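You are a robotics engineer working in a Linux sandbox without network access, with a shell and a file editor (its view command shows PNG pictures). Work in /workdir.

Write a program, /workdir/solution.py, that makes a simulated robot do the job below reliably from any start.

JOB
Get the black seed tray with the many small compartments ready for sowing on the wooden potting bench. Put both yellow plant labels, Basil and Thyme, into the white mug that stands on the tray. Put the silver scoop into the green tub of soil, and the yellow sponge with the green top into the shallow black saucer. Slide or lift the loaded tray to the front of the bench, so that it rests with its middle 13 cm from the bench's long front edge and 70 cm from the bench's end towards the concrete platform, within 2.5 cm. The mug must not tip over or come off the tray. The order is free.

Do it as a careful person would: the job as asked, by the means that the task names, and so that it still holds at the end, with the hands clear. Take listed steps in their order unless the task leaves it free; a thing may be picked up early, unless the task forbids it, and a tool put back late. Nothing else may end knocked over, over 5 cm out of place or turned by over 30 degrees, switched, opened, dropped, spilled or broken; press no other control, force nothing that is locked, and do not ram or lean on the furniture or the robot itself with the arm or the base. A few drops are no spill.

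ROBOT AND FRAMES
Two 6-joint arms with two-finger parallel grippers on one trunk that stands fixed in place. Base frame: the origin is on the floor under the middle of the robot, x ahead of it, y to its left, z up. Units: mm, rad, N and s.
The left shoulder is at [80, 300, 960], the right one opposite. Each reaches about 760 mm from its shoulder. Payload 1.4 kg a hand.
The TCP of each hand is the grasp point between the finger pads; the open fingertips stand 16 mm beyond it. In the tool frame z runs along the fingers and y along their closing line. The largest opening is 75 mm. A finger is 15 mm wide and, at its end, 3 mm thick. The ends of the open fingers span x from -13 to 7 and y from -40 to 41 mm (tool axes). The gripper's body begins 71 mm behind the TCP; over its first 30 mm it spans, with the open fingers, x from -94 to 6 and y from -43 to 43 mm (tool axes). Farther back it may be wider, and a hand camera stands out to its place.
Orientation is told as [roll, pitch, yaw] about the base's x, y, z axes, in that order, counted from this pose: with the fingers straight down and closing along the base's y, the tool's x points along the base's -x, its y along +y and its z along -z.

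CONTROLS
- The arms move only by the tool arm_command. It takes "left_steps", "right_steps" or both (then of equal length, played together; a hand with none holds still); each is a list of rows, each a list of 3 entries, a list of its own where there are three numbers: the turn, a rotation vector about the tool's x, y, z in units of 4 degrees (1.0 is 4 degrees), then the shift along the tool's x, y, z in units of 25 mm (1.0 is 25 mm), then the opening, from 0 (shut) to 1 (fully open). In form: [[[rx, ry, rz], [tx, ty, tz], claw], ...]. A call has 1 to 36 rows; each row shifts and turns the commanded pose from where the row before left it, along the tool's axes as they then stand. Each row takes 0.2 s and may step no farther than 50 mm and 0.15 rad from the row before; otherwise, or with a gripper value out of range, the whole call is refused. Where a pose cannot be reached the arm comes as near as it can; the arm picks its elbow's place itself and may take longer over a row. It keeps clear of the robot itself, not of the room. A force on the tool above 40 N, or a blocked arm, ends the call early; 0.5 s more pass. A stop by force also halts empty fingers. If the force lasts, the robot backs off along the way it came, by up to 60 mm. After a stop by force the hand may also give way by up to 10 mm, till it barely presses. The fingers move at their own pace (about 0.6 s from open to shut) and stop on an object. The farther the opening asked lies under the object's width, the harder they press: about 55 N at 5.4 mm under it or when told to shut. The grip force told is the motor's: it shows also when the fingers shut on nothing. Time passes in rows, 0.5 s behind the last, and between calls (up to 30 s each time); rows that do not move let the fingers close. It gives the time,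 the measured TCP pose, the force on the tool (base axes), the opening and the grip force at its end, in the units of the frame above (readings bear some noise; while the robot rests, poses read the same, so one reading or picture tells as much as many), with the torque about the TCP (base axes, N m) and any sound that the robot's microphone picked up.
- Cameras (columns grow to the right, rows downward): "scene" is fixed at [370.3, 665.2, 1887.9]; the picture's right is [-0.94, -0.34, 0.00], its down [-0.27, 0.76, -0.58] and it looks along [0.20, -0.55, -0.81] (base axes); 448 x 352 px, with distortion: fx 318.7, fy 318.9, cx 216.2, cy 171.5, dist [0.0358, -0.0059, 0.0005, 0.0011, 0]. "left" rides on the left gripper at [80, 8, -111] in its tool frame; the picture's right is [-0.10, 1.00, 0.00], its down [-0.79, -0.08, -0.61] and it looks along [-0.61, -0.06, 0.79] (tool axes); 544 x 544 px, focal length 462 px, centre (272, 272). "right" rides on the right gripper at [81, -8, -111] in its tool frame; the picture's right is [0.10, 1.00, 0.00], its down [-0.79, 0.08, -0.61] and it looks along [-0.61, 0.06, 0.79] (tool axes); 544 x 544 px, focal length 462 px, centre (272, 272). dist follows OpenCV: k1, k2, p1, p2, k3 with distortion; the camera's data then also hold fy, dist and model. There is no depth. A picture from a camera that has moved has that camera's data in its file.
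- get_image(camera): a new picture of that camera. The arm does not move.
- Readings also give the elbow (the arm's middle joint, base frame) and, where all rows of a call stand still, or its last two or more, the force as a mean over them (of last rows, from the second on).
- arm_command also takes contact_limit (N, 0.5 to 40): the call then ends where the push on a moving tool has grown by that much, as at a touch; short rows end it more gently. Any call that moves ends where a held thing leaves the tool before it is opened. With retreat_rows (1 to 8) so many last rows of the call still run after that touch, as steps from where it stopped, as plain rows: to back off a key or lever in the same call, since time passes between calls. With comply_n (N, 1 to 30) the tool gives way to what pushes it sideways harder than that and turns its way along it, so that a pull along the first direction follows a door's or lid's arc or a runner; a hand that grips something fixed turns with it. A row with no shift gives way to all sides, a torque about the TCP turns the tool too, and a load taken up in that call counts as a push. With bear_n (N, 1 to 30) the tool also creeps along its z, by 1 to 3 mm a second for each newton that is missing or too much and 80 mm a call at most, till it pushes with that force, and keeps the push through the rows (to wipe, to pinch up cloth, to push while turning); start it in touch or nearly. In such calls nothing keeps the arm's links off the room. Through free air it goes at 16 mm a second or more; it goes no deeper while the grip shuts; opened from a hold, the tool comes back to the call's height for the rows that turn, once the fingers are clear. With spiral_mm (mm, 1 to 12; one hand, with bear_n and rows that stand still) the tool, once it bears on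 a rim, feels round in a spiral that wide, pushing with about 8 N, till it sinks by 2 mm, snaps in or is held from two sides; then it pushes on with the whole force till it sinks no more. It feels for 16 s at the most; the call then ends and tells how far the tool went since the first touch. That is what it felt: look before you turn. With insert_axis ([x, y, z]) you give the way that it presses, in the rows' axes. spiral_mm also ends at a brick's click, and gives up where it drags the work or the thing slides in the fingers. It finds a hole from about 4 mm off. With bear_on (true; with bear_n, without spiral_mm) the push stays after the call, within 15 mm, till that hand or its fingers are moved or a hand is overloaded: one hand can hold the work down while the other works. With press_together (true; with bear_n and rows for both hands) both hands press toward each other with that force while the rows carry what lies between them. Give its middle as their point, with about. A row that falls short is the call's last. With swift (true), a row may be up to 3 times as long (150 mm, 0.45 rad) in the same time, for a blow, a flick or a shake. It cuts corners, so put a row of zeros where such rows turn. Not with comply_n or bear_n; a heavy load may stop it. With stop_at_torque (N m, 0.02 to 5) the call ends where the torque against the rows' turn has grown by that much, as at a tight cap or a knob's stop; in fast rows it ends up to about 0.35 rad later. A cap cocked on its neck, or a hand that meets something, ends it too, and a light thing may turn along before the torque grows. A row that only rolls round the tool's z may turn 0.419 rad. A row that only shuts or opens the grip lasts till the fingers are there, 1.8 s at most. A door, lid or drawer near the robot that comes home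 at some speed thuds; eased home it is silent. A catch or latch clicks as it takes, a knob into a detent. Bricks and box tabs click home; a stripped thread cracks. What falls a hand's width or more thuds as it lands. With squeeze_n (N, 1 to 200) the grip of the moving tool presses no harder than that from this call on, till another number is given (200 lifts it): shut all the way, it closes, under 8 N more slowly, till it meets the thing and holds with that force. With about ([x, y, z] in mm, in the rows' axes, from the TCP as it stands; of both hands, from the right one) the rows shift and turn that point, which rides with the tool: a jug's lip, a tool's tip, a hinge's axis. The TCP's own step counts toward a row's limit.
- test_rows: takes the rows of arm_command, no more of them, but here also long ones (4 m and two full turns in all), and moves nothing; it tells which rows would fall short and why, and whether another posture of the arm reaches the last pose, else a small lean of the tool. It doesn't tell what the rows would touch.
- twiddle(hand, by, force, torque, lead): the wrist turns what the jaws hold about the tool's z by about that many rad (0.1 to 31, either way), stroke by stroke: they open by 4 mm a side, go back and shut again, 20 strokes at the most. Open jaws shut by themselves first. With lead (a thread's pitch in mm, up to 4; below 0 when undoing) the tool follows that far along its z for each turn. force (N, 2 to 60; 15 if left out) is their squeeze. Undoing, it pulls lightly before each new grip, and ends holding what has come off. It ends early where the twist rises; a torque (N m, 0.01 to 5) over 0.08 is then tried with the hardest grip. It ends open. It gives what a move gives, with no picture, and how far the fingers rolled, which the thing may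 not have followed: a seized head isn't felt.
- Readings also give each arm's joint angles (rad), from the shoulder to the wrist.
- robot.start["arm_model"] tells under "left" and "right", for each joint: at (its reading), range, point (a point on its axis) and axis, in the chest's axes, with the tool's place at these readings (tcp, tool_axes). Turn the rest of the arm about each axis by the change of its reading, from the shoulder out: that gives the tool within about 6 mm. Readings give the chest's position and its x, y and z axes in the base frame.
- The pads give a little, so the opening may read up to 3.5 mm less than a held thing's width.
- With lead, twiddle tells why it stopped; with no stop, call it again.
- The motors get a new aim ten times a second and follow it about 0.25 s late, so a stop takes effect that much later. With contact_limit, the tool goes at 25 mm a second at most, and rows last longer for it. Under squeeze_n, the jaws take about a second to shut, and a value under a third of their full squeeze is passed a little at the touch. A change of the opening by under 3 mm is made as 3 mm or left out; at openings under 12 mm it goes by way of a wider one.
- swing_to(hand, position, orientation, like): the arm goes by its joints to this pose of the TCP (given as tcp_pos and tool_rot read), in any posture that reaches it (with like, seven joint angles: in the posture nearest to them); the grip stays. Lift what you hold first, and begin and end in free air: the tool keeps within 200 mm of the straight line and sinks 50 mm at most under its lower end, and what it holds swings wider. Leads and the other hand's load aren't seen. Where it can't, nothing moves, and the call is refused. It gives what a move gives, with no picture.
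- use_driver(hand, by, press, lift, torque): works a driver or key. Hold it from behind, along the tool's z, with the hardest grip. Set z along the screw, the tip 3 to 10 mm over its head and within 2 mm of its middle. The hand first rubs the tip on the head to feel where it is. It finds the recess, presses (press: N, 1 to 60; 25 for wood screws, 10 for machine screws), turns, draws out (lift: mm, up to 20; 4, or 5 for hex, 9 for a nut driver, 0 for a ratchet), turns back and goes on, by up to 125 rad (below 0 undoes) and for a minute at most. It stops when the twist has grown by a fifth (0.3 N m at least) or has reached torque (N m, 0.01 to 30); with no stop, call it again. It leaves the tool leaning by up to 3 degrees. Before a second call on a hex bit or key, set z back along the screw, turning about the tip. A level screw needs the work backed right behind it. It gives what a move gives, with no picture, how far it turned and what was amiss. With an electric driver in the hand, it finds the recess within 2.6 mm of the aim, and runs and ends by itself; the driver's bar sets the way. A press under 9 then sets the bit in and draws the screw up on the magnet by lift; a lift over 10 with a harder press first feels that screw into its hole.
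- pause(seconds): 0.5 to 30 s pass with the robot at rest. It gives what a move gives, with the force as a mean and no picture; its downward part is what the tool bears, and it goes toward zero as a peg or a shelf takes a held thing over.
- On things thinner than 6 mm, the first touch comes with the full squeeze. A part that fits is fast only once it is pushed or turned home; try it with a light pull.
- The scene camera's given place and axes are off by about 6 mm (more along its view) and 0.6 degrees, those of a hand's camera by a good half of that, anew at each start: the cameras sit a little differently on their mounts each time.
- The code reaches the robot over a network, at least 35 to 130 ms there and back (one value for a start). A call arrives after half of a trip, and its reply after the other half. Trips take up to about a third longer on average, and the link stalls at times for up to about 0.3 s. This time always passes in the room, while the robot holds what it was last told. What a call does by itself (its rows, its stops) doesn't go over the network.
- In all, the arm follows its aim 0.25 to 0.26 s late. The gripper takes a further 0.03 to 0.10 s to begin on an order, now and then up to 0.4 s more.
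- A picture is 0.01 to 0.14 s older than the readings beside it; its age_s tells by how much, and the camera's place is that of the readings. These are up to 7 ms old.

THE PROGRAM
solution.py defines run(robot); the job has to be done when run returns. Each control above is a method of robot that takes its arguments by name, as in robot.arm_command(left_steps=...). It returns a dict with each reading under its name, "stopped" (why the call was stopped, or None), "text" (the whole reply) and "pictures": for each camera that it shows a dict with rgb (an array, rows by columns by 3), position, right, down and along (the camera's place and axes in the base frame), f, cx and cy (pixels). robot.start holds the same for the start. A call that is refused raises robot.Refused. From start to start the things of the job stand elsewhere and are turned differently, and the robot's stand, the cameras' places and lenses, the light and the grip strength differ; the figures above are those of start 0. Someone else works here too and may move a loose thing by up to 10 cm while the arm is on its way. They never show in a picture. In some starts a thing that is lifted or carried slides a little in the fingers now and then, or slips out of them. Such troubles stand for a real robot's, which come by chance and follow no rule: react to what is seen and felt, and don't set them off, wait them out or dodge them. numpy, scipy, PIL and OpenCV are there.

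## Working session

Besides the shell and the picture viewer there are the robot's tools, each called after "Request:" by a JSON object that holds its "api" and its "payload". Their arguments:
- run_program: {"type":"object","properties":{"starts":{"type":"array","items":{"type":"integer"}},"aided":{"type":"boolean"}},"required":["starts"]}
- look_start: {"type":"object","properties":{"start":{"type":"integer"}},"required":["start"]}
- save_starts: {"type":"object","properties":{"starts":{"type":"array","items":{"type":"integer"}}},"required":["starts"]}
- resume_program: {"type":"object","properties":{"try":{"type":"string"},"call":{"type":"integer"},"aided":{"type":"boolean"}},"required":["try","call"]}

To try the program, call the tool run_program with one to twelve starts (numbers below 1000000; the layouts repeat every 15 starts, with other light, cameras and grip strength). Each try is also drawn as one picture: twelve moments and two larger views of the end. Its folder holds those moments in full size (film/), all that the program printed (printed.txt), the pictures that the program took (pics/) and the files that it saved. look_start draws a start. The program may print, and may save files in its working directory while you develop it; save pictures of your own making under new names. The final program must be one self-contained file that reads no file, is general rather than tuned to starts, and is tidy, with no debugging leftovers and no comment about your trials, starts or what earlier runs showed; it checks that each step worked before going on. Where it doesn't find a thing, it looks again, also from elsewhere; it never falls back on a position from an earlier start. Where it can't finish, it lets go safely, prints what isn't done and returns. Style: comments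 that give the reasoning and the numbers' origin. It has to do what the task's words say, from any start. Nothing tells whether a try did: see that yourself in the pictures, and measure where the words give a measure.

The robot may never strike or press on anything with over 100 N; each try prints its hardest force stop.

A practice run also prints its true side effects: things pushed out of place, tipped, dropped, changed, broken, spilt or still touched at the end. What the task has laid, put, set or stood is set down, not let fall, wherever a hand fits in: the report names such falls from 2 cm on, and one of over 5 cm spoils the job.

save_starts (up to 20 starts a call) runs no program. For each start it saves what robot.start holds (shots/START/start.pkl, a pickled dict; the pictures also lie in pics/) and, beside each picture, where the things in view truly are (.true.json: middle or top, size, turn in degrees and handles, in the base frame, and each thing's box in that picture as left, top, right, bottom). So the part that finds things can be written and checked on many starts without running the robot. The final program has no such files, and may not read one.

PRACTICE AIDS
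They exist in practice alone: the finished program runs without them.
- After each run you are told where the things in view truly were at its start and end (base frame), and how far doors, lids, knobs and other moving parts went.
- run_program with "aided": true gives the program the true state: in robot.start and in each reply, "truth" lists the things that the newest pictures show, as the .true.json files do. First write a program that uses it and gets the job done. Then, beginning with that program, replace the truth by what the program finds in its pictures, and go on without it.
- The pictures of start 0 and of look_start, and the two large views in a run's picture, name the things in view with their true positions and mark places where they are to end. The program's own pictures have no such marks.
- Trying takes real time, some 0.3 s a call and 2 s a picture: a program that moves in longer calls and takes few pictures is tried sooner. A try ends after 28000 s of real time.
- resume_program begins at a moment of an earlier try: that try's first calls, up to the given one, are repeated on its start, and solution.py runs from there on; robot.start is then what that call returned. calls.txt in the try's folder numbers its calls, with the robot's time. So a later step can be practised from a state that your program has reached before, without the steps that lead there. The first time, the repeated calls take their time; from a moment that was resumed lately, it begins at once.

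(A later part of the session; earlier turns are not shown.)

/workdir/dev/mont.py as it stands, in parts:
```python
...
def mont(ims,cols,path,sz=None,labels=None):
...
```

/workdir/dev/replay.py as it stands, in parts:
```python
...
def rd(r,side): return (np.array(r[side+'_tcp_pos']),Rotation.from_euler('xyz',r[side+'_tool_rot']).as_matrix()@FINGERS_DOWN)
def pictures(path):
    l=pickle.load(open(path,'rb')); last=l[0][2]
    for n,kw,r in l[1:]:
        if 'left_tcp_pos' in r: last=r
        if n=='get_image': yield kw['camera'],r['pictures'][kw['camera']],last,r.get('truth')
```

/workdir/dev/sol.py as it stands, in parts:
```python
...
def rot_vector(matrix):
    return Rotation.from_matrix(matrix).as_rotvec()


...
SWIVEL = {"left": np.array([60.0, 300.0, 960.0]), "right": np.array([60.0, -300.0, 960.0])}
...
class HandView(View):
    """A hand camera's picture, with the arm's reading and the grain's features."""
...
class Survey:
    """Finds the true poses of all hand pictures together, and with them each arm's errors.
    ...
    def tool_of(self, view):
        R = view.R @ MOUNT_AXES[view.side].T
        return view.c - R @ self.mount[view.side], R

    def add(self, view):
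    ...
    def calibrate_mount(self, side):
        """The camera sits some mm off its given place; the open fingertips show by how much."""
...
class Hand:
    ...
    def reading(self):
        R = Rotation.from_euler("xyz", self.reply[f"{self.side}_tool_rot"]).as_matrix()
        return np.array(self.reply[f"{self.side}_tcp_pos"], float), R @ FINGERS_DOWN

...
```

```bash
cd /workdir/dev && ls -la . src && cat src/a_geometry.py && cat src/b_survey.py
```

```text
.:
total 14676
drwxr-xr-x 3 agent agent    4096 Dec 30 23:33 .
drwxr-xr-x 7 agent agent    4096 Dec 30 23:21 ..
-rw-r--r-- 1 agent agent 1145261 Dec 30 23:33 a.png
-rw-r--r-- 1 agent agent  706065 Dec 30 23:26 b.png
-rw-r--r-- 1 agent agent    3617 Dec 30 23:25 ba0.py
-rw-r--r-- 1 agent agent    1797 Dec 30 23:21 base0.py
-rw-r--r-- 1 agent agent    3357 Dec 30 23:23 base1.py
-rw-r--r-- 1 agent agent     354 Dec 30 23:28 build.py
-rw-r--r-- 1 agent agent    1670 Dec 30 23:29 dbg.py
-rw-r--r-- 1 agent agent     677 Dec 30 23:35 exp.py
-rw-r--r-- 1 agent agent    2455 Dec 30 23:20 kin.py
-rw-r--r-- 1 agent agent 3322528 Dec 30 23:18 m0.png
-rw-r--r-- 1 agent agent 3275222 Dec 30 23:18 m1.png
-rw-r--r-- 1 agent agent 3209642 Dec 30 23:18 m2.png
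-rw-r--r-- 1 agent agent 3253448 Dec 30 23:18 m3.png
-rw-r--r-- 1 agent agent     720 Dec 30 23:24 mont.py
-rw-r--r-- 1 agent agent    4282 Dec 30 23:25 poses.pkl
-rw-r--r-- 1 agent agent     477 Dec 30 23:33 replay.py
-rw-r--r-- 1 agent agent   24456 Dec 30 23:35 sol.py
drwxr-xr-x 2 agent agent    4096 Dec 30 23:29 src
-rw-r--r-- 1 agent agent     722 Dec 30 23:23 t1.py
-rw-r--r-- 1 agent agent     956 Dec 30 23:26 t2.py
-rw-r--r-- 1 agent agent    1466 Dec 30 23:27 t3.py
-rw-r--r-- 1 agent agent     927 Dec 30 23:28 t4.py
-rw-r--r-- 1 agent agent     870 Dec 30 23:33 t5.py

src:
total 40
drwxr-xr-x 2 agent agent  4096 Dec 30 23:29 .
drwxr-xr-x 3 agent agent  4096 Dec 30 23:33 ..
-rw-r--r-- 1 agent agent  4320 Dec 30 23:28 a_geometry.py
-rw-r--r-- 1 agent agent 14790 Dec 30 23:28 b_survey.py
-rw-r--r-- 1 agent agent  3577 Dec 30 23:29 d_hand.py
-rw-r--r-- 1 agent agent  1769 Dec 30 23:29 e_find.py
"""Get the seed tray ready for sowing.

The arms' readings are off by degrees, so the hand cameras are located on the bench's wood grain
instead (Survey), and everything is found and handled in that frame. Lengths are in mm.
"""
import itertools

import cv2
import numpy as np
from scipy.optimize import minimize
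from scipy.spatial.transform import Rotation

BENCH_Z = 880.0                      # height of the bench top
UP = np.array([0.0, 0.0, 1.0])


class Failed(Exception):
    """A step could not be done."""


# ---------------------------------------------------------------- rotations and kinematics

FINGERS_DOWN = np.diag([-1.0, 1.0, -1.0])


def rot(vector):
    return Rotation.from_rotvec(vector).as_matrix()


def rot_vector(matrix):
    return Rotation.from_matrix(matrix).as_rotvec()


def turn(axis, angle):
    """Rotation by an angle (rad) about axis 0, 1 or 2."""
    i, j = (axis + 1) % 3, (axis + 2) % 3
    matrix = np.eye(3)
    matrix[i, i] = matrix[j, j] = np.cos(angle)
    matrix[j, i] = np.sin(angle)
    matrix[i, j] = -matrix[j, i]
    return matrix


def skew(v):
    """Cross-product matrix of a vector, or of each of several."""
    return np.cross(np.eye(3), np.asarray(v)[..., None, :])


def attitude(yaw, tilt, spin=0.0):
    """Tool axes (degrees): fingers swung by tilt from straight down towards the heading yaw,
    then spun about themselves. Without spin they close level, and the camera trails behind."""
    yaw, tilt, spin = np.radians([yaw, tilt, spin])
    return turn(2, yaw) @ turn(1, -tilt) @ FINGERS_DOWN @ turn(2, spin)


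def heading(yaw):
    return np.array([np.cos(np.radians(yaw)), np.sin(np.radians(yaw)), 0.0])


def bearing(vector):
    return float(np.degrees(np.arctan2(vector[1], vector[0])))


def wrap(degrees, period=360.0):
    return (degrees + period / 2) % period - period / 2


def at(xy, z):
    return np.array([xy[0], xy[1], z], float)


# Link lengths and joint ranges, from robot.start["arm_model"]. The joints are: swivel, shoulder,
# elbow, wrist pitch, wrist yaw, roll; the elbow is straight at a reading of ELBOW_BEND.
SWIVEL = {"left": np.array([60.0, 300.0, 960.0]), "right": np.array([60.0, -300.0, 960.0])}
SHOULDER_AHEAD, UPPER_ARM, FOREARM, WRIST_LINK, ELBOW_BEND = 20.0, 264.0, 252.2, 73.8, 0.2403
WRIST = np.array([-44.1, 0.0, -166.7])       # where the yaw and roll axes meet, tool axes
JOINT_LOW = np.array([-2.5, -1.536, 0.24, -1.536, -1.536, -2.059])
JOINT_HIGH = np.array([2.5, 2.059, 3.054, 1.536, 1.536, 2.059])


def skeleton(side, q):
    """A point on each joint's axis, the axes, and the tool's pose."""
    plane = turn(2, q[0])
    upper, fore, link = q[1], q[1] + q[2] - ELBOW_BEND, q[1] + q[2] + q[3]
    points = [SWIVEL[side]]
    for length, angle in ((SHOULDER_AHEAD, np.pi / 2), (UPPER_ARM, upper), (FOREARM, fore),
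                          (WRIST_LINK, link), (0.0, 0.0)):
        points.append(points[-1] + length * plane @ [np.sin(angle), 0.0, np.cos(angle)])
    pitched = plane @ turn(1, link)
    R = pitched @ turn(0, q[4]) @ turn(2, q[5])
    axes = [UP, plane[:, 1], plane[:, 1], plane[:, 1], pitched[:, 0], R[:, 2]]
    return np.array(points), np.array(axes), (points[-1] - R @ WRIST, R)


def joints(side, p, R):
    """Joint angles for a tool pose, and how far (rad) they stay inside their ranges.
    That slack is negative for a pose out of reach."""
    w = p + R @ WRIST - SWIVEL[side]
    swivel = np.arctan2(w[1], w[0])
    M = turn(2, -swivel) @ R
    link = np.arctan2(M[0, 2], M[2, 2]) % (2 * np.pi)
    ahead = np.hypot(w[0], w[1]) - SHOULDER_AHEAD - WRIST_LINK * np.sin(link)
    above = w[2] - WRIST_LINK * np.cos(link)
    cosine = (ahead ** 2 + above ** 2 - UPPER_ARM ** 2 - FOREARM ** 2) / (2 * UPPER_ARM * FOREARM)
    bend = np.arccos(np.clip(cosine, -1, 1))
    upper = np.arctan2(ahead, above) - np.arctan2(FOREARM * np.sin(bend),
                                                  UPPER_ARM + FOREARM * np.cos(bend))
    q = np.array([swivel, upper, bend + ELBOW_BEND, link - upper - bend - ELBOW_BEND,
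                  np.arcsin(np.clip(-M[1, 2], -1, 1)), np.arctan2(M[1, 0], M[1, 1])])
    slack = np.minimum(q - JOINT_LOW, JOINT_HIGH - q)
    slack[2] = min(q[2], JOINT_HIGH[2] - q[2], 3 * (1 - cosine))    # a straight elbow is the limit
    return q, float(slack.min())


# ---------------------------------------------------------------- pictures

def blur(image, sigma):
    return cv2.GaussianBlur(np.asarray(image, np.float32), (0, 0), sigma)


def disc(radius):
    return cv2.getStructuringElement(cv2.MORPH_ELLIPSE, (2 * radius + 1, 2 * radius + 1))


class Grid:
    """A level raster: columns run along x, rows along y."""

    def __init__(self, centre, half, step):
        half = np.broadcast_to(half, 2)
        self.origin, self.step = np.asarray(centre, float)[:2] - half, step
        self.size = tuple(int(n) for n in np.ceil(2 * half / step))

    def points(self, z):
        column, row = np.meshgrid(np.arange(self.size[0]), np.arange(self.size[1]))
        xy = self.to_world(np.stack([column, row], -1))
        return np.dstack([xy, np.full(column.shape, float(z))])

    def to_world(self, cell):
        return self.origin + np.asarray(cell) * self.step

    def to_cell(self, xy):
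        return (np.asarray(xy)[..., :2] - self.origin) / self.step


class View:
    """A picture with its camera: place c, and axes R (columns: right, down, along)."""

    def __init__(self, picture):
        self.rgb = np.asarray(picture["rgb"])
        self.c = np.array(picture["position"], float)
        axes = np.array([picture["right"], picture["down"], picture["along"]], float).T
        self.R = Rotation.from_matrix(axes).as_matrix()
        self.f = np.array([picture["f"], picture.get("fy", picture["f"])], float)
        self.centre = np.array([picture["cx"], picture["cy"]]) - 0.5     # pixel centres are whole
        self.dist = picture.get("dist")
        self.free = np.ones(self.rgb.shape[:2], np.float32)             # 0 where the robot is in view

    def project(self, points):
        """Pixels of points; those behind the camera land far outside the picture."""
        local = (np.asarray(points, float) - self.c) @ self.R
        xy = np.where(local[..., 2:] > 1, local[..., :2] / np.maximum(local[..., 2:], 1), 3.0)
        xy = np.clip(xy, -3, 3)
        if self.dist is not None:
            k1, k2, p1, p2, k3 = self.dist
            x, y = xy[..., 0], xy[..., 1]
            r2 = np.minimum(x * x + y * y, 2.0)
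            gain = 1 + r2 * (k1 + r2 * (k2 + r2 * k3))
            xy = np.stack([x * gain + 2 * p1 * x * y + p2 * (r2 + 2 * x * x),
                           y * gain + 2 * p2 * x * y + p1 * (r2 + 2 * y * y)], -1)
        return xy * self.f + self.centre

    def rays(self, pixels):
        """Directions in the camera's axes (the hand cameras have no distortion)."""
        xy = (np.asarray(pixels, float) - self.centre) / self.f
        return np.concatenate([xy, np.ones_like(xy[..., :1])], -1)

    def on_level(self, pixels, z):
        d = self.rays(pixels) @ self.R.T
        return self.c + d * ((z - self.c[2]) / np.minimum(d[..., 2:], -1e-3))

    def sample(self, image, points):
        """An image of this view, read at an array (rows x columns) of points; 0 outside."""
        pixels = self.project(points).astype(np.float32)
        return cv2.remap(image, pixels[..., 0], pixels[..., 1], cv2.INTER_LINEAR)


# ---------------------------------------------------------------- locating the hands on the wood grain

# The hand cameras' axes in the tool frame and the pixels near which the open fingertips show,
# from the robot's description. TIP is the point of a finger that stands highest in the picture.
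MOUNT_AXES = {side: Rotation.from_matrix([[0.098 * s, -0.787, -0.610], [0.995, 0.077 * s, 0.060 * s],
                                          [0.0, -0.612, 0.790]]).as_matrix()
              for side, s in (("left", -1), ("right", 1))}
MOUNT_PLACE = {"left": np.array([80.3, 7.8, -111.1]), "right": np.array([80.3, -7.8, -111.1])}
TIP = np.array([7.0, 38.75, 12.0])
# Outline of what an open gripper hides, as seen by the right camera; the left one's is its mirror.
GRIPPER_OUTLINE = np.array([(0, 320), (95, 250), (132, 178), (166, 178), (168, 270), (150, 412),
                            (280, 420), (282, 475), (372, 482), (370, 250), (384, 198), (418, 198),
                            (460, 268), (544, 335), (544, 544), (0, 544)])


class HandView(View):
    """A hand camera's picture, with the arm's reading and the grain's features."""

    def __init__(self, picture, side, reading, opening):
        super().__init__(picture)
        self.side, self.reading, self.opening = side, reading, opening
        self.located = False
        hidden = np.zeros(self.rgb.shape[:2], np.uint8)
        for closed in (0.0, 0.5, 1.0):       # the fingers move inward by 1.65 px for each mm shut
            outline = GRIPPER_OUTLINE.astype(float)
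            inward = np.where(outline[:, 0] < 290, 1, -1) * (outline[:, 0] % 544 > 0)
            outline[:, 0] += inward * closed * (75 - opening) * 1.65
            cv2.fillPoly(hidden, [outline.astype(np.int32)], 1)
        self.free = 1 - (hidden if side == "right" else hidden[:, ::-1]).astype(np.float32)

    def find_grain(self):
        """SIFT features of the wood, taken from above so that they match across viewpoints."""
        self.pixels, self.descriptors = np.zeros((0, 2)), None
        hsv = cv2.cvtColor(cv2.GaussianBlur(self.rgb, (0, 0), 2), cv2.COLOR_RGB2HSV)
        wood = ((hsv[..., 0] < 24) & (hsv[..., 1] > 35) & (hsv[..., 1] < 150) & (hsv[..., 2] > 70))
        wood = cv2.morphologyEx(wood.astype(np.float32), cv2.MORPH_CLOSE, disc(3)) * self.free
        wood = cv2.erode(wood, disc(4))
        row, column = np.nonzero(wood[::8, ::8])
        ground = self.on_level(np.c_[column, row] * 8, BENCH_Z)
        ground = ground[self.resolves(ground)]
        if len(ground) < 60:
            return
        low, high = ground.min(0)[:2] - 10, ground.max(0)[:2] + 10
        grid = Grid((low + high) / 2, (high - low) / 2, 0.7)
        points = grid.points(BENCH_Z)
        mask = ((self.sample(wood, points) > 0.99) & self.resolves(points)).astype(np.float32)
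        grey = self.sample(np.log(self.rgb[..., 1:].mean(2, dtype=np.float32) + 10), points)

        def smooth(image, sigma):
            return blur(image * mask, sigma) / (blur(mask, sigma) + 1e-6)

        detail = (smooth(grey, 1) - smooth(grey, 8)) * mask
        detail /= np.sqrt(smooth(detail ** 2, 16) + 1e-5)
        keys, self.descriptors = cv2.SIFT_create(2500, contrastThreshold=0.02).detectAndCompute(
            np.clip(128 + 40 * detail, 0, 255).astype(np.uint8),
            cv2.erode(mask, disc(3)).astype(np.uint8))
        if keys:
            xy = grid.to_world([key.pt for key in keys])
            self.pixels = self.project(np.c_[xy, np.full(len(xy), BENCH_Z)])

    def resolves(self, points):
        """Whether the grain shows there: a pixel is at most 2.2 mm long on the bench."""
        squared = ((points - self.c) ** 2).sum(-1)
        return squared < 2.2 * self.f[0] * max(self.c[2] - BENCH_Z, 1)


class Survey:
    """Finds the true poses of all hand pictures together, and with them each arm's errors.

    Two pictures of the same grain must agree on the bench's plane, and each pose must agree with
    its reading plus a smooth error, which is linear in the terms of error_terms()."""

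    # Expected sizes: joint offsets, turns of the hand alone (rad), shifts (mm), sag with reach.
    TERM_SIZE = np.r_[[0.012] * 6, [0.02, 0.06, 0.06, 0.06], [0.01] * 3, [5.0] * 9, [0.01] * 3]
    POSE_NOISE = np.r_[[1.2] * 3, [0.004] * 3]       # play in the joints, mm and rad
    PIXEL_NOISE = 1.0

    def __init__(self):
        self.views, self.pairs = [], []
        self.mount = dict(MOUNT_PLACE)
        self.error = {side: np.zeros(len(self.TERM_SIZE)) for side in SWIVEL}

    @staticmethod
    def error_terms(side, p, R):
        """Columns: shift and turn of the tool for a unit of each source of error."""
        points, axes, _ = skeleton(side, joints(side, p, R)[0])
        twist = np.hstack([np.cross(axes, p - points), axes]).T
        link = np.array([axes[4], axes[3], np.cross(axes[4], axes[3])]).T
        turns = np.hstack([axes[[0, 3, 4, 5]].T, R])
        shifts = np.hstack([np.eye(3), link, R])
        load = np.linalg.norm((points[-1] + p)[:2] / 2 - points[1:4, :2], axis=1) / 400
        return np.hstack([twist, np.vstack([0 * turns, turns]), np.vstack([shifts, 0 * shifts]),
                          twist[:, 1:4] * load])

    def to_true(self, side, p, R):
        e = self.error_terms(side, p, R) @ self.error[side]
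        return p + e[:3], rot(e[3:]) @ R

    def to_reading(self, side, p, R):
        guess = p, R
        for _ in range(3):
            e = self.error_terms(side, *guess) @ self.error[side]
            guess = p - e[:3], rot(-e[3:]) @ R
        return guess

    def tool_of(self, view):
        R = view.R @ MOUNT_AXES[view.side].T
        return view.c - R @ self.mount[view.side], R

    def add(self, view):
        p, R = self.to_true(view.side, *view.reading)
        view.c, view.R = p + R @ self.mount[view.side], R @ MOUNT_AXES[view.side]
        view.terms = self.error_terms(view.side, *view.reading)
        view.find_grain()
        if len(view.pixels) >= 30:
            ground = view.on_level(view.pixels, BENCH_Z)
            shared = [(other.sample(other.free, ground[None])[0] * other.resolves(ground)).sum()
                      if len(other.pixels) >= 30 else 0 for other in self.views]
            for index in np.argsort(shared)[::-1][:5]:
                if shared[index] > 30:
                    self.match(view, ground, index)
        self.views.append(view)
        self.solve()

    def match(self, view, ground, index):
        other = self.views[index]
        found = cv2.BFMatcher().knnMatch(view.descriptors, other.descriptors, k=2)
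        pairs = np.array([(a.queryIdx, a.trainIdx) for a, b in found
                          if a.distance < 0.85 * b.distance], int).reshape(-1, 2)
        mine, theirs = ground[pairs[:, 0], :2], other.on_level(other.pixels[pairs[:, 1]], BENCH_Z)[:, :2]
        near = np.linalg.norm(mine - theirs, axis=1) < 70       # 6 degrees twice over, at 300 mm
        if near.sum() < 18:
            return
        inliers = cv2.findHomography(mine[near], theirs[near], cv2.RANSAC, 1.2)[1]
        pairs = pairs[near][inliers[:, 0] > 0]
        if len(pairs) >= 18:
            pairs = pairs[np.linspace(0, len(pairs) - 1, min(len(pairs), 80)).astype(int)]
            self.pairs.append((len(self.views), index, view.rays(view.pixels[pairs[:, 0]]),
                               other.pixels[pairs[:, 1]]))
            view.located = other.located = True

    def solve(self):
        """Gauss-Newton over six numbers for each picture and the errors of both arms."""
        count, terms = 6 * len(self.views), len(self.TERM_SIZE)
        slots = {side: count + terms * k + np.arange(terms) for k, side in enumerate(SWIVEL)}
        for _ in range(12):
            H, g = np.zeros((count + 2 * terms,) * 2), np.zeros(count + 2 * terms)

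            def fold_in(columns, J, residual):
                H[np.ix_(columns, columns)] += J.T @ J
                g[columns] += J.T @ residual

            for side in SWIVEL:
                fold_in(slots[side], np.diag(1 / self.TERM_SIZE), self.error[side] / self.TERM_SIZE)
            for k, view in enumerate(self.views):
                p, R = self.tool_of(view)
                residual = np.r_[p - view.reading[0], rot_vector(R @ view.reading[1].T)]
                residual = (residual - view.terms @ self.error[view.side]) / self.POSE_NOISE
                J = np.hstack([np.eye(6), -view.terms])
                J[:3, 3:6] = -skew(p - view.c)
                trust = (1 + (residual ** 2).mean() / 4) ** -0.5
                fold_in(np.r_[6 * k:6 * k + 6, slots[view.side]],
                        trust * J / self.POSE_NOISE[:, None], trust * residual)
            for i, j, rays, pixels in self.pairs:
                fold_in(np.r_[6 * i:6 * i + 6, 6 * j:6 * j + 6],
                        *self.transfer(self.views[i], self.views[j], rays, pixels))
            step = -np.linalg.solve(H, g)
            for view, change in zip(self.views, step[:count].reshape(-1, 6)):
                view.c, view.R = view.c + change[:3], rot(change[3:]) @ view.R
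            for side in SWIVEL:
                self.error[side] = self.error[side] + step[slots[side]]
            if np.abs(step[:count]).max() < 0.05:
                break

    def transfer(self, a, b, rays, pixels):
        """Jacobian and residual of grain points carried from picture a over the bench into b."""
        d = rays @ a.R.T
        lever = d * ((BENCH_Z - a.c[2]) / d[:, 2:])
        seen = a.c + lever - b.c
        local = seen @ b.R
        xy = local[:, :2] / local[:, 2:]
        residual = xy * b.f + b.centre - pixels
        to_pixel = np.concatenate([np.broadcast_to(np.eye(2), (len(d), 2, 2)), -xy[:, :, None]], 2)
        to_pixel = to_pixel @ b.R.T * (b.f[0] / local[:, 2])[:, None, None]
        on_plane = to_pixel @ (np.eye(3) - (d / d[:, 2:])[:, :, None] * UP)
        J = np.concatenate([on_plane, -on_plane @ skew(lever), -to_pixel, to_pixel @ skew(seen)], 2)
        # A far pixel of a spreads over several near ones of b; stray matches are weighed down.
        noise = self.PIXEL_NOISE * np.maximum(1, np.linalg.norm(lever, axis=1) / local[:, 2])
        weight = 1 / np.sqrt(noise ** 2 + (residual ** 2).sum(1))
        return (J * weight[:, None, None]).reshape(-1, 12), (residual * weight[:, None]).ravel()

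    def calibrate_mount(self, side):
        """The camera sits some mm off its given place; the open fingertips show by how much."""
        views = [view for view in self.views if view.side == side and view.opening > 74]
        brightest = np.max([view.rgb[..., 0] for view in views], 0).astype(np.float32)
        rays = []
        for sign in (-1, 1):
            local = (TIP * [1, sign, 1] - MOUNT_PLACE[side]) @ MOUNT_AXES[side]
            u, v = (local[:2] / local[2] * views[0].f + views[0].centre).astype(int)
            window = brightest[v - 35:v + 45, u - 35:u + 35]
            finger = window < (np.median(window[:10]) + np.percentile(window[-15:], 15)) / 2
            _, labels, stats, _ = cv2.connectedComponentsWithStats(finger.astype(np.uint8))
            row, column = np.nonzero(labels == 1 + np.argmax(stats[1:, cv2.CC_STAT_AREA]))
            pixel = [u - 35 + column[row < row.min() + 6].mean(), v - 35 + row.min()]
            rays.append(MOUNT_AXES[side] @ views[0].rays(pixel))
        depths = np.linalg.lstsq(np.c_[-rays[0], rays[1]], [0, 2 * TIP[1], 0], rcond=None)[0]
        place = TIP * [1, 0, 1] - (depths[0] * rays[0] + depths[1] * rays[1]) / 2
        if np.linalg.norm(place - MOUNT_PLACE[side]) < 14:      # four times the usual error
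            self.mount[side] = place
            self.solve()
```

```bash
cd /workdir/dev && cat src/d_hand.py src/e_find.py dbg.py exp.py replay.py mont.py build.py; ls ../runs; cat ../shots/0/pics/000_scene.true.json
```

```text
# ---------------------------------------------------------------- moving an arm

def between(a, b, share):
    return a[0] + (b[0] - a[0]) * share, a[1] @ rot(rot_vector(a[1].T @ b[1]) * share)


def distance(a, b):
    """Shift (mm) and turn (rad) between two poses."""
    return np.linalg.norm(a[0] - b[0]), np.linalg.norm(rot_vector(a[1].T @ b[1]))


def straight(a, b, step):
    shift, angle = distance(a, b)
    count = int(max(1, np.ceil(shift / step), np.ceil(angle * 250 / step)))
    return [between(a, b, k / count) for k in range(1, count + 1)]


class Hand:
    """One arm. Its public methods take true poses; aim is the pose commanded, as the arm reads it."""

    def __init__(self, robot, side, survey):
        self.robot, self.side, self.survey = robot, side, survey
        self.reply = robot.start
        self.aim = self.reading()
        self.claw = 1.0
        self.bias = np.zeros(3)          # what the last picture showed beyond the survey's model

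    def reading(self):
        R = Rotation.from_euler("xyz", self.reply[f"{self.side}_tool_rot"]).as_matrix()
        return np.array(self.reply[f"{self.side}_tcp_pos"], float), R @ FINGERS_DOWN

    def pose(self):
        p, R = self.survey.to_true(self.side, *self.reading())
        return p + self.bias, R

    def to_reading(self, p, R):
        return self.survey.to_reading(self.side, p - self.bias, R)

    @property
    def opening(self):
        return self.reply[f"{self.side}_opening"]

    def follow(self, path, rest=0, **options):
        """Runs through poses (as the arm reads them); gives the reason if it was stopped."""
        rows, (p, R) = [], self.aim
        for next_p, next_R in path:
            rows.append([(np.degrees(rot_vector(R.T @ next_R)) / 4).tolist(),
                         (R.T @ (next_p - p) / 25).tolist(), self.claw])
            p, R = next_p, next_R
        rows += [[[0, 0, 0], [0, 0, 0], self.claw]] * rest
        for first in range(0, len(rows), 36):
            self.reply = self.robot.arm_command(**{f"{self.side}_steps": rows[first:first + 36]},
                                                **options)
            short = any("out of reach" in key for key in self.reply)
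            if self.reply["stopped"] or short:
                self.aim = self.reading()
                return self.reply["stopped"] or "out of reach"
        self.aim = p, R
        return None

    def move(self, p, R, step=25, rest=1, **options):
        return self.follow(straight(self.aim, self.to_reading(p, R), step), rest, **options)

    def settle(self, p, R, within=1.5, tries=3):
        """Friction leaves the tool some mm off its aim: aim past the target by what is missing."""
        for _ in range(tries):
            want, have = self.to_reading(p, R), self.reading()
            shift, angle = distance(want, have)
            if shift < within and angle < within / 120:
                break
            aim = self.aim[0] + 0.8 * (want[0] - have[0]), rot(0.8 * rot_vector(want[1] @ have[1].T)) @ self.aim[1]
            self.follow(straight(self.aim, aim, 10), rest=2)

    def grip(self, opening, rest=5, **options):
        self.claw = float(np.clip(opening / 75, 0, 1))
        return self.follow([], rest, **options)

    def look(self):
        picture = self.robot.get_image(camera=self.side)["pictures"][self.side]
        view = HandView(picture, self.side, self.reading(), self.opening)
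        self.survey.add(view)
        self.bias = self.survey.tool_of(view)[0] - self.survey.to_true(self.side, *view.reading)[0]
        return view


# ---------------------------------------------------------------- finding things

def ramp(value, low, high):
    return np.clip((value - low) / (high - low), 0, 1).astype(np.float32)


def yellow_of(view):
    r, g, b = np.log(blur(view.rgb, 0.7) + 8).transpose(2, 0, 1)
    return ramp(2 * g - r - b, 0.25, 0.55) * ramp(r - g, -0.1, 0.0)


def local(points, pose):
    """Coordinates along and across a flat pose (x, y, yaw in degrees)."""
    d, along = points[..., :2] - pose[:2], heading(pose[2])
    return d @ along[:2], d @ [-along[1], along[0]]


def outside_box(u, v, half_u, half_v, corner):
    """Signed distance from a rounded rectangle."""
    a, b = np.abs(u) - half_u + corner, np.abs(v) - half_v + corner
    return np.hypot(np.maximum(a, 0), np.maximum(b, 0)) + np.minimum(np.maximum(a, b), 0) - corner


def outside_label(points, pose):
    """A label points from its stem to its head; measured: head 62 x 35.5, stem 11 x 69.5."""
    u, v = local(points, pose)
    return np.minimum(outside_box(u - 34.75, v, 17.75, 31, 5), outside_box(u + 12.5, v, 40, 5.5, 4))


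def refine_labels(view, poses):
    grid = Grid(np.mean(poses, 0), 130, 1.0)
    points = grid.points(BENCH_Z + 2)
    y = view.sample(yellow_of(view), points)
    y = cv2.morphologyEx(y, cv2.MORPH_CLOSE, disc(2))
    free = view.sample(view.free, points)
    near = (np.min([outside_label(points, p) for p in poses], 0) < 15) & (free > 0.99)
    points, y = points[near], y[near]

    def cost(x):
        inside = ramp(np.min([outside_label(points, p) for p in x.reshape(-1, 3)], 0), 1.5, -1.5)
        return float(((inside - y) ** 2).sum())
    out = minimize(cost, np.ravel(poses), method="Powell", options=dict(xtol=0.02, ftol=1e-3))
    return out.x.reshape(-1, 3), out.fun
import pickle, os, time
np.set_printoptions(suppress=True, linewidth=200, precision=1)
class Spy:
    def __init__(s, robot):
        s.r = robot; s.start = robot.start; s.log = [('start', {}, robot.start)]; s.Refused = robot.Refused; s.truth = {}
        s.note(robot.start)
    def note(s, r):
        if r.get('truth'):
            t = r['truth']; t = t['things'] if isinstance(t, dict) else t
            d = {}
            for x in t: d.setdefault(x['name'], []).append(x)
            s.truth.update(d)
    def __getattr__(s, name):
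        f = getattr(s.r, name)
        def call(**kw):
            r = f(**kw); s.log.append((name, kw, r)); s.note(r); return r
        return call
    def save(s): pickle.dump(s.log, open('log.pkl', 'wb'))
def state(h, tag=''):
    r = h.reply; p, R = h.pose(); s = h.side
    print(tag, 't', r['time_s'], 'true', p, 'read-aim', h.reading()[0] - h.aim[0], np.degrees(rot_vector(h.reading()[1] @ h.aim[1].T)), 'roll %.1f' % np.degrees(np.arcsin(R[2, 1])), 'F', r[s + '_contact_force'], 'open', r[s + '_opening'], r[s + '_grip_force'], r['stopped'], [v for k, v in r.items() if 'reach' in k or 'sound' in k])
def jmove(h, p, R):
    q0, _ = joints(h.side, *h.aim); q1, sl = joints(h.side, *h.to_reading(np.array(p, float), R))
    if sl < 0: print('UNREACHABLE', p, sl); return False
    n = int(np.abs(q1 - q0).max() / 0.05) + 1
    path = []; last = h.aim
    for k in range(1, n + 1):
        x = skeleton(h.side, q0 + (q1 - q0) * k / n)[2]; path += straight(last, x, 35); last = x
    h.follow(path, 1); return True
def labels(spy): return [(x['centre'], x['yaw'], x['tilt'], x['foot_top_z']) for x in spy.truth['plant label']]
def run(robot):
    spy = Spy(robot)
    try: main(spy)
    finally: spy.save()
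def main(robot):
    S = Survey(); L = Hand(robot, 'left', S); R = Hand(robot, 'right', S)
    R.move(np.array([400, -300, 990.]), attitude(0, 0)); L.move(np.array([400, 300, 990.]), attitude(0, 0))
    near, far = (350, 1070, 17), (350, 1145, 32)
    for h, plan in ((R, [(-18, near), (4, near), (26, near), (42, far), (16, far), (-10, far)]), (L, [(32, near), (8, near), (-16, near), (-38, near), (-40, far), (-18, far), (14, far)])):
        for az, (r, z, t) in plan:
            jmove(h, at(SWIVEL[h.side] + r * heading(az), z), attitude(az, t)); h.look()
    robot.get_image(camera='scene')
from sol import *
import pickle,time,sys
from mont import mont
np.set_printoptions(suppress=True,linewidth=200,precision=1)
def rd(r,side): return (np.array(r[side+'_tcp_pos']),Rotation.from_euler('xyz',r[side+'_tool_rot']).as_matrix()@FINGERS_DOWN)
def pictures(path):
    l=pickle.load(open(path,'rb')); last=l[0][2]
    for n,kw,r in l[1:]:
        if 'left_tcp_pos' in r: last=r
        if n=='get_image': yield kw['camera'],r['pictures'][kw['camera']],last,r.get('truth')
import sys,pickle,cv2,numpy as np
def mont(ims,cols,path,sz=None,labels=None):
    out=[]
    for i,im in enumerate(ims):
        im=np.ascontiguousarray(im)
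        if im.ndim==2: im=np.dstack([im]*3)
        if sz: 
            k=sz/max(im.shape[:2]); im=cv2.resize(im,None,fx=k,fy=k,interpolation=cv2.INTER_AREA if k<1 else cv2.INTER_CUBIC)
        im=im.copy(); cv2.putText(im,str(labels[i] if labels else i),(5,20),0,0.7,(255,0,0),2); out.append(im)
    h=max(i.shape[0] for i in out); w=max(i.shape[1] for i in out)
    M=np.zeros((h*((len(out)+cols-1)//cols),w*cols,3),np.uint8)
    for i,im in enumerate(out): M[i//cols*h:i//cols*h+im.shape[0],i%cols*w:i%cols*w+im.shape[1]]=im
    cv2.imwrite(path,M[...,::-1])
import sys,glob,os
here=os.path.dirname(os.path.abspath(__file__))
src=''.join(open(f).read() for f in sorted(glob.glob(here+'/src/*.py')))
open(here+'/sol.py','w').write(src)
if len(sys.argv)>1:
    extra='' if sys.argv[1]=='final' else ''.join('\n\n'+open(here+'/'+f).read() for f in sys.argv[1:])
    open(here+'/../solution.py','w').write(src+extra)
002_start1
003_start0
004_start0
005_start0
006_start1
006_start10
006_start12
006_start13
006_start14
006_start2
006_start3
006_start4
006_start5
006_start6
006_start7
006_start9
{"time_s": 0.0, "things": [{"name": "plant label", "centre": [510.0, -170.0, 883.0], "size": [62.0, 105.0, 2.0], "yaw": 0.0, "tilt": 2, "foot_top_z": [880.0, 885.0], "box": [243, 140, 260, 162]}, {"name": "enamel mug", "centre": [601.0, 26.0, 970.0], "size": [118.0, 86.0, 80.0], "yaw": 0.0, "tilt": 0, "foot_top_z": [930.0, 1010.0], "handles": [[658.0, 26.0, 981.0]], "box": [201, 152, 234, 184]}, {"name": "plant label", "centre": [495.0, -239.0, 881.0], "size": [62.0, 105.0, 2.0], "yaw": 7.0, "tilt": 0, "foot_top_z": [880.0, 882.0], "box": [253, 130, 269, 149]}, {"name": "soil scoop", "centre": [495.0, 390.0, 901.0], "size": [219.0, 75.0, 41.0], "yaw": 90.0, "tilt": 0, "foot_top_z": [880.0, 921.0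], "handles": [[494.0, 455.0, 905.0]], "box": [194, 249, 229, 317]}, {"name": "green soil tub", "centre": [683.0, 428.0, 926.0], "size": [198.0, 193.0, 92.0], "yaw": -93.0, "tilt": 0, "foot_top_z": [880.0, 972.0], "box": [110, 232, 179, 299]}, {"name": "sponge", "centre": [623.0, -177.0, 896.0], "corners": [[619.0, -123.0, 883.0], [575.0, -201.0, 883.0], [627.0, -231.0, 883.0], [671.0, -153.0, 897.0]], "top_z": 912.0, "box": [215, 127, 242, 151]}, {"name": "black pot saucer", "centre": [658.0, -400.0, 892.0], "size": [158.0, 154.0, 25.0], "yaw": -89.0, "tilt": 0, "foot_top_z": [880.0, 905.0], "box": [219, 89, 255, 115]}, {"name": "seed tray", "centre": [606.0, 71.0, 905.0], "size": [330.0, 220.0, 50.0], "yaw": 6.0, "tilt": 0, "foot_top_z": [880.0, 930.0], "box": [158, 152, 261, 217]}, {"name": "potting bench top", "top": [760.0, -130.0, 880.0], "size": [1488.0, 608.0], "yaw": -90.0}, {"name": "hand brush", "centre": [540.0, -550.0, 919.0], "size": [284.0, 36.0, 78.0], "yaw": -88.0, "tilt": 0, "foot_top_z": [880.0, 958.0], "handles": [[537.0, -466.0, 943.0]], "box": [267, 62, 280, 85]}, {"name": "left potting bench drawer", "centre": [680.0, 193.0, 741.0], "handles": [[482.0, 193.0, 764.0]], "moves": "slides", "axis": [-1.0, 0.0, 0.0], "now": 0.0, "shut_open": [0.0, 385.0]}, {"name": "right potting bench drawer", "centre": [680.0, -452.0, 741.0], "handles": [[482.0, -452.0, 764.0]], "moves": "slides", "axis": [-1.0, 0.0, 0.0], "now": -0.0, "shut_open": [0.0, 385.0]}]}
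```

View /workdir/start0/pics/000_scene.png

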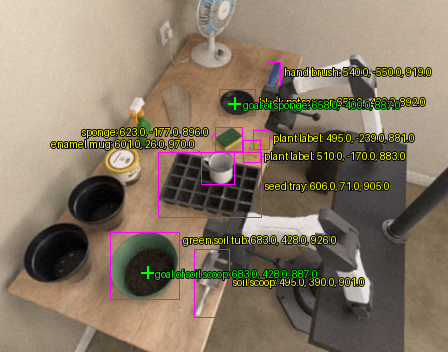

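```bash
cd /workdir/dev && cat > t6.py <<'E'
from replay import *
def build(n,verbose=False):
    S=Survey(); tr=None
    for cam,pic,last,truth in pictures(f'../runs/006_start{n}/log.pkl'):
        if cam=='scene': continue
        v=HandView(pic,cam,rd(last,cam),last[cam+'_opening']); k=len(S.pairs); S.add(v)
        if verbose:
            p,R=S.tool_of(v)
            print(len(S.views)-1,cam,len(v.pixels),[(j,len(r)) for i,j,r,_ in S.pairs[k:]],p-v.reading[0],np.degrees(rot_vector(R@v.reading[1].T)))
    for s in SWIVEL: S.calibrate_mount(s)
    return S
if __name__=='__main__':
    for n in map(int,sys.argv[1:]):
        S=build(n,True)
        print(S.mount)
        mont([v.rgb for v in S.views],5,'a.png',330)
E
python3 build.py; python3 t6.py 4
```

```text
0 right 2298 [] [0. 0. 0.] [-0. -0.  0.]
1 right 2278 [(np.int64(0), 80)] [-3.1  0.8  5.4] [ 0.4 -1.4 -1.8]
2 right 2220 [(np.int64(1), 80), (np.int64(0), 42)] [-2.7 -0.1  5.1] [ 0.9 -1.3 -1.9]
3 right 1131 [(np.int64(2), 47), (np.int64(1), 18)] [-3.9 -0.9  4.4] [ 1.6 -0.7 -1.6]
4 right 2073 [(np.int64(1), 80), (np.int64(2), 80), (np.int64(3), 80), (np.int64(0), 39)] [-3.3  2.6  6.2] [ 1.1 -1.2 -1.2]
5 right 2265 [(np.int64(0), 80), (np.int64(1), 80), (np.int64(4), 80), (np.int64(2), 80)] [-1.8  3.1  6.3] [ 0.5 -1.6 -1.3]
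6 left 2248 [] [0. 0. 0.] [ 0. -0.  0.]
7 left 2255 [(np.int64(6), 74)] [-12.7   1.1  14.9] [-0.7  1.8 -3.9]
8 left 2277 [(np.int64(7), 80)] [-12.1   5.   10.2] [ 0.1  2.5 -3.9]
9 left 1555 [(np.int64(2), 31), (np.int64(8), 80)] [-3.2 25.7  8. ] [ 2.2  2.4 -3.3]
10 left 1497 [(np.int64(9), 80), (np.int64(2), 80), (np.int64(1), 39), (np.int64(4), 33)] [-4.1 37.6  7.4] [ 2.9  1.7 -3.7]
11 left 1359 [(np.int64(7), 35), (np.int64(8), 41), (np.int64(10), 22)] [-11.1   7.2 -53.1] [ 0.2 -4.3 -2. ]
12 left 1348 [(np.int64(7), 49), (np.int64(11), 80), (np.int64(8), 46), (np.int64(9), 23), (np.int64(10), 32)] [ -6.2   3.5 -37.8] [ 0.4 -1.8 -3.2]
{'left': array([  86. ,    8.5, -118.4]), 'right': array([  84.8,   -4.8, -118. ])}
```

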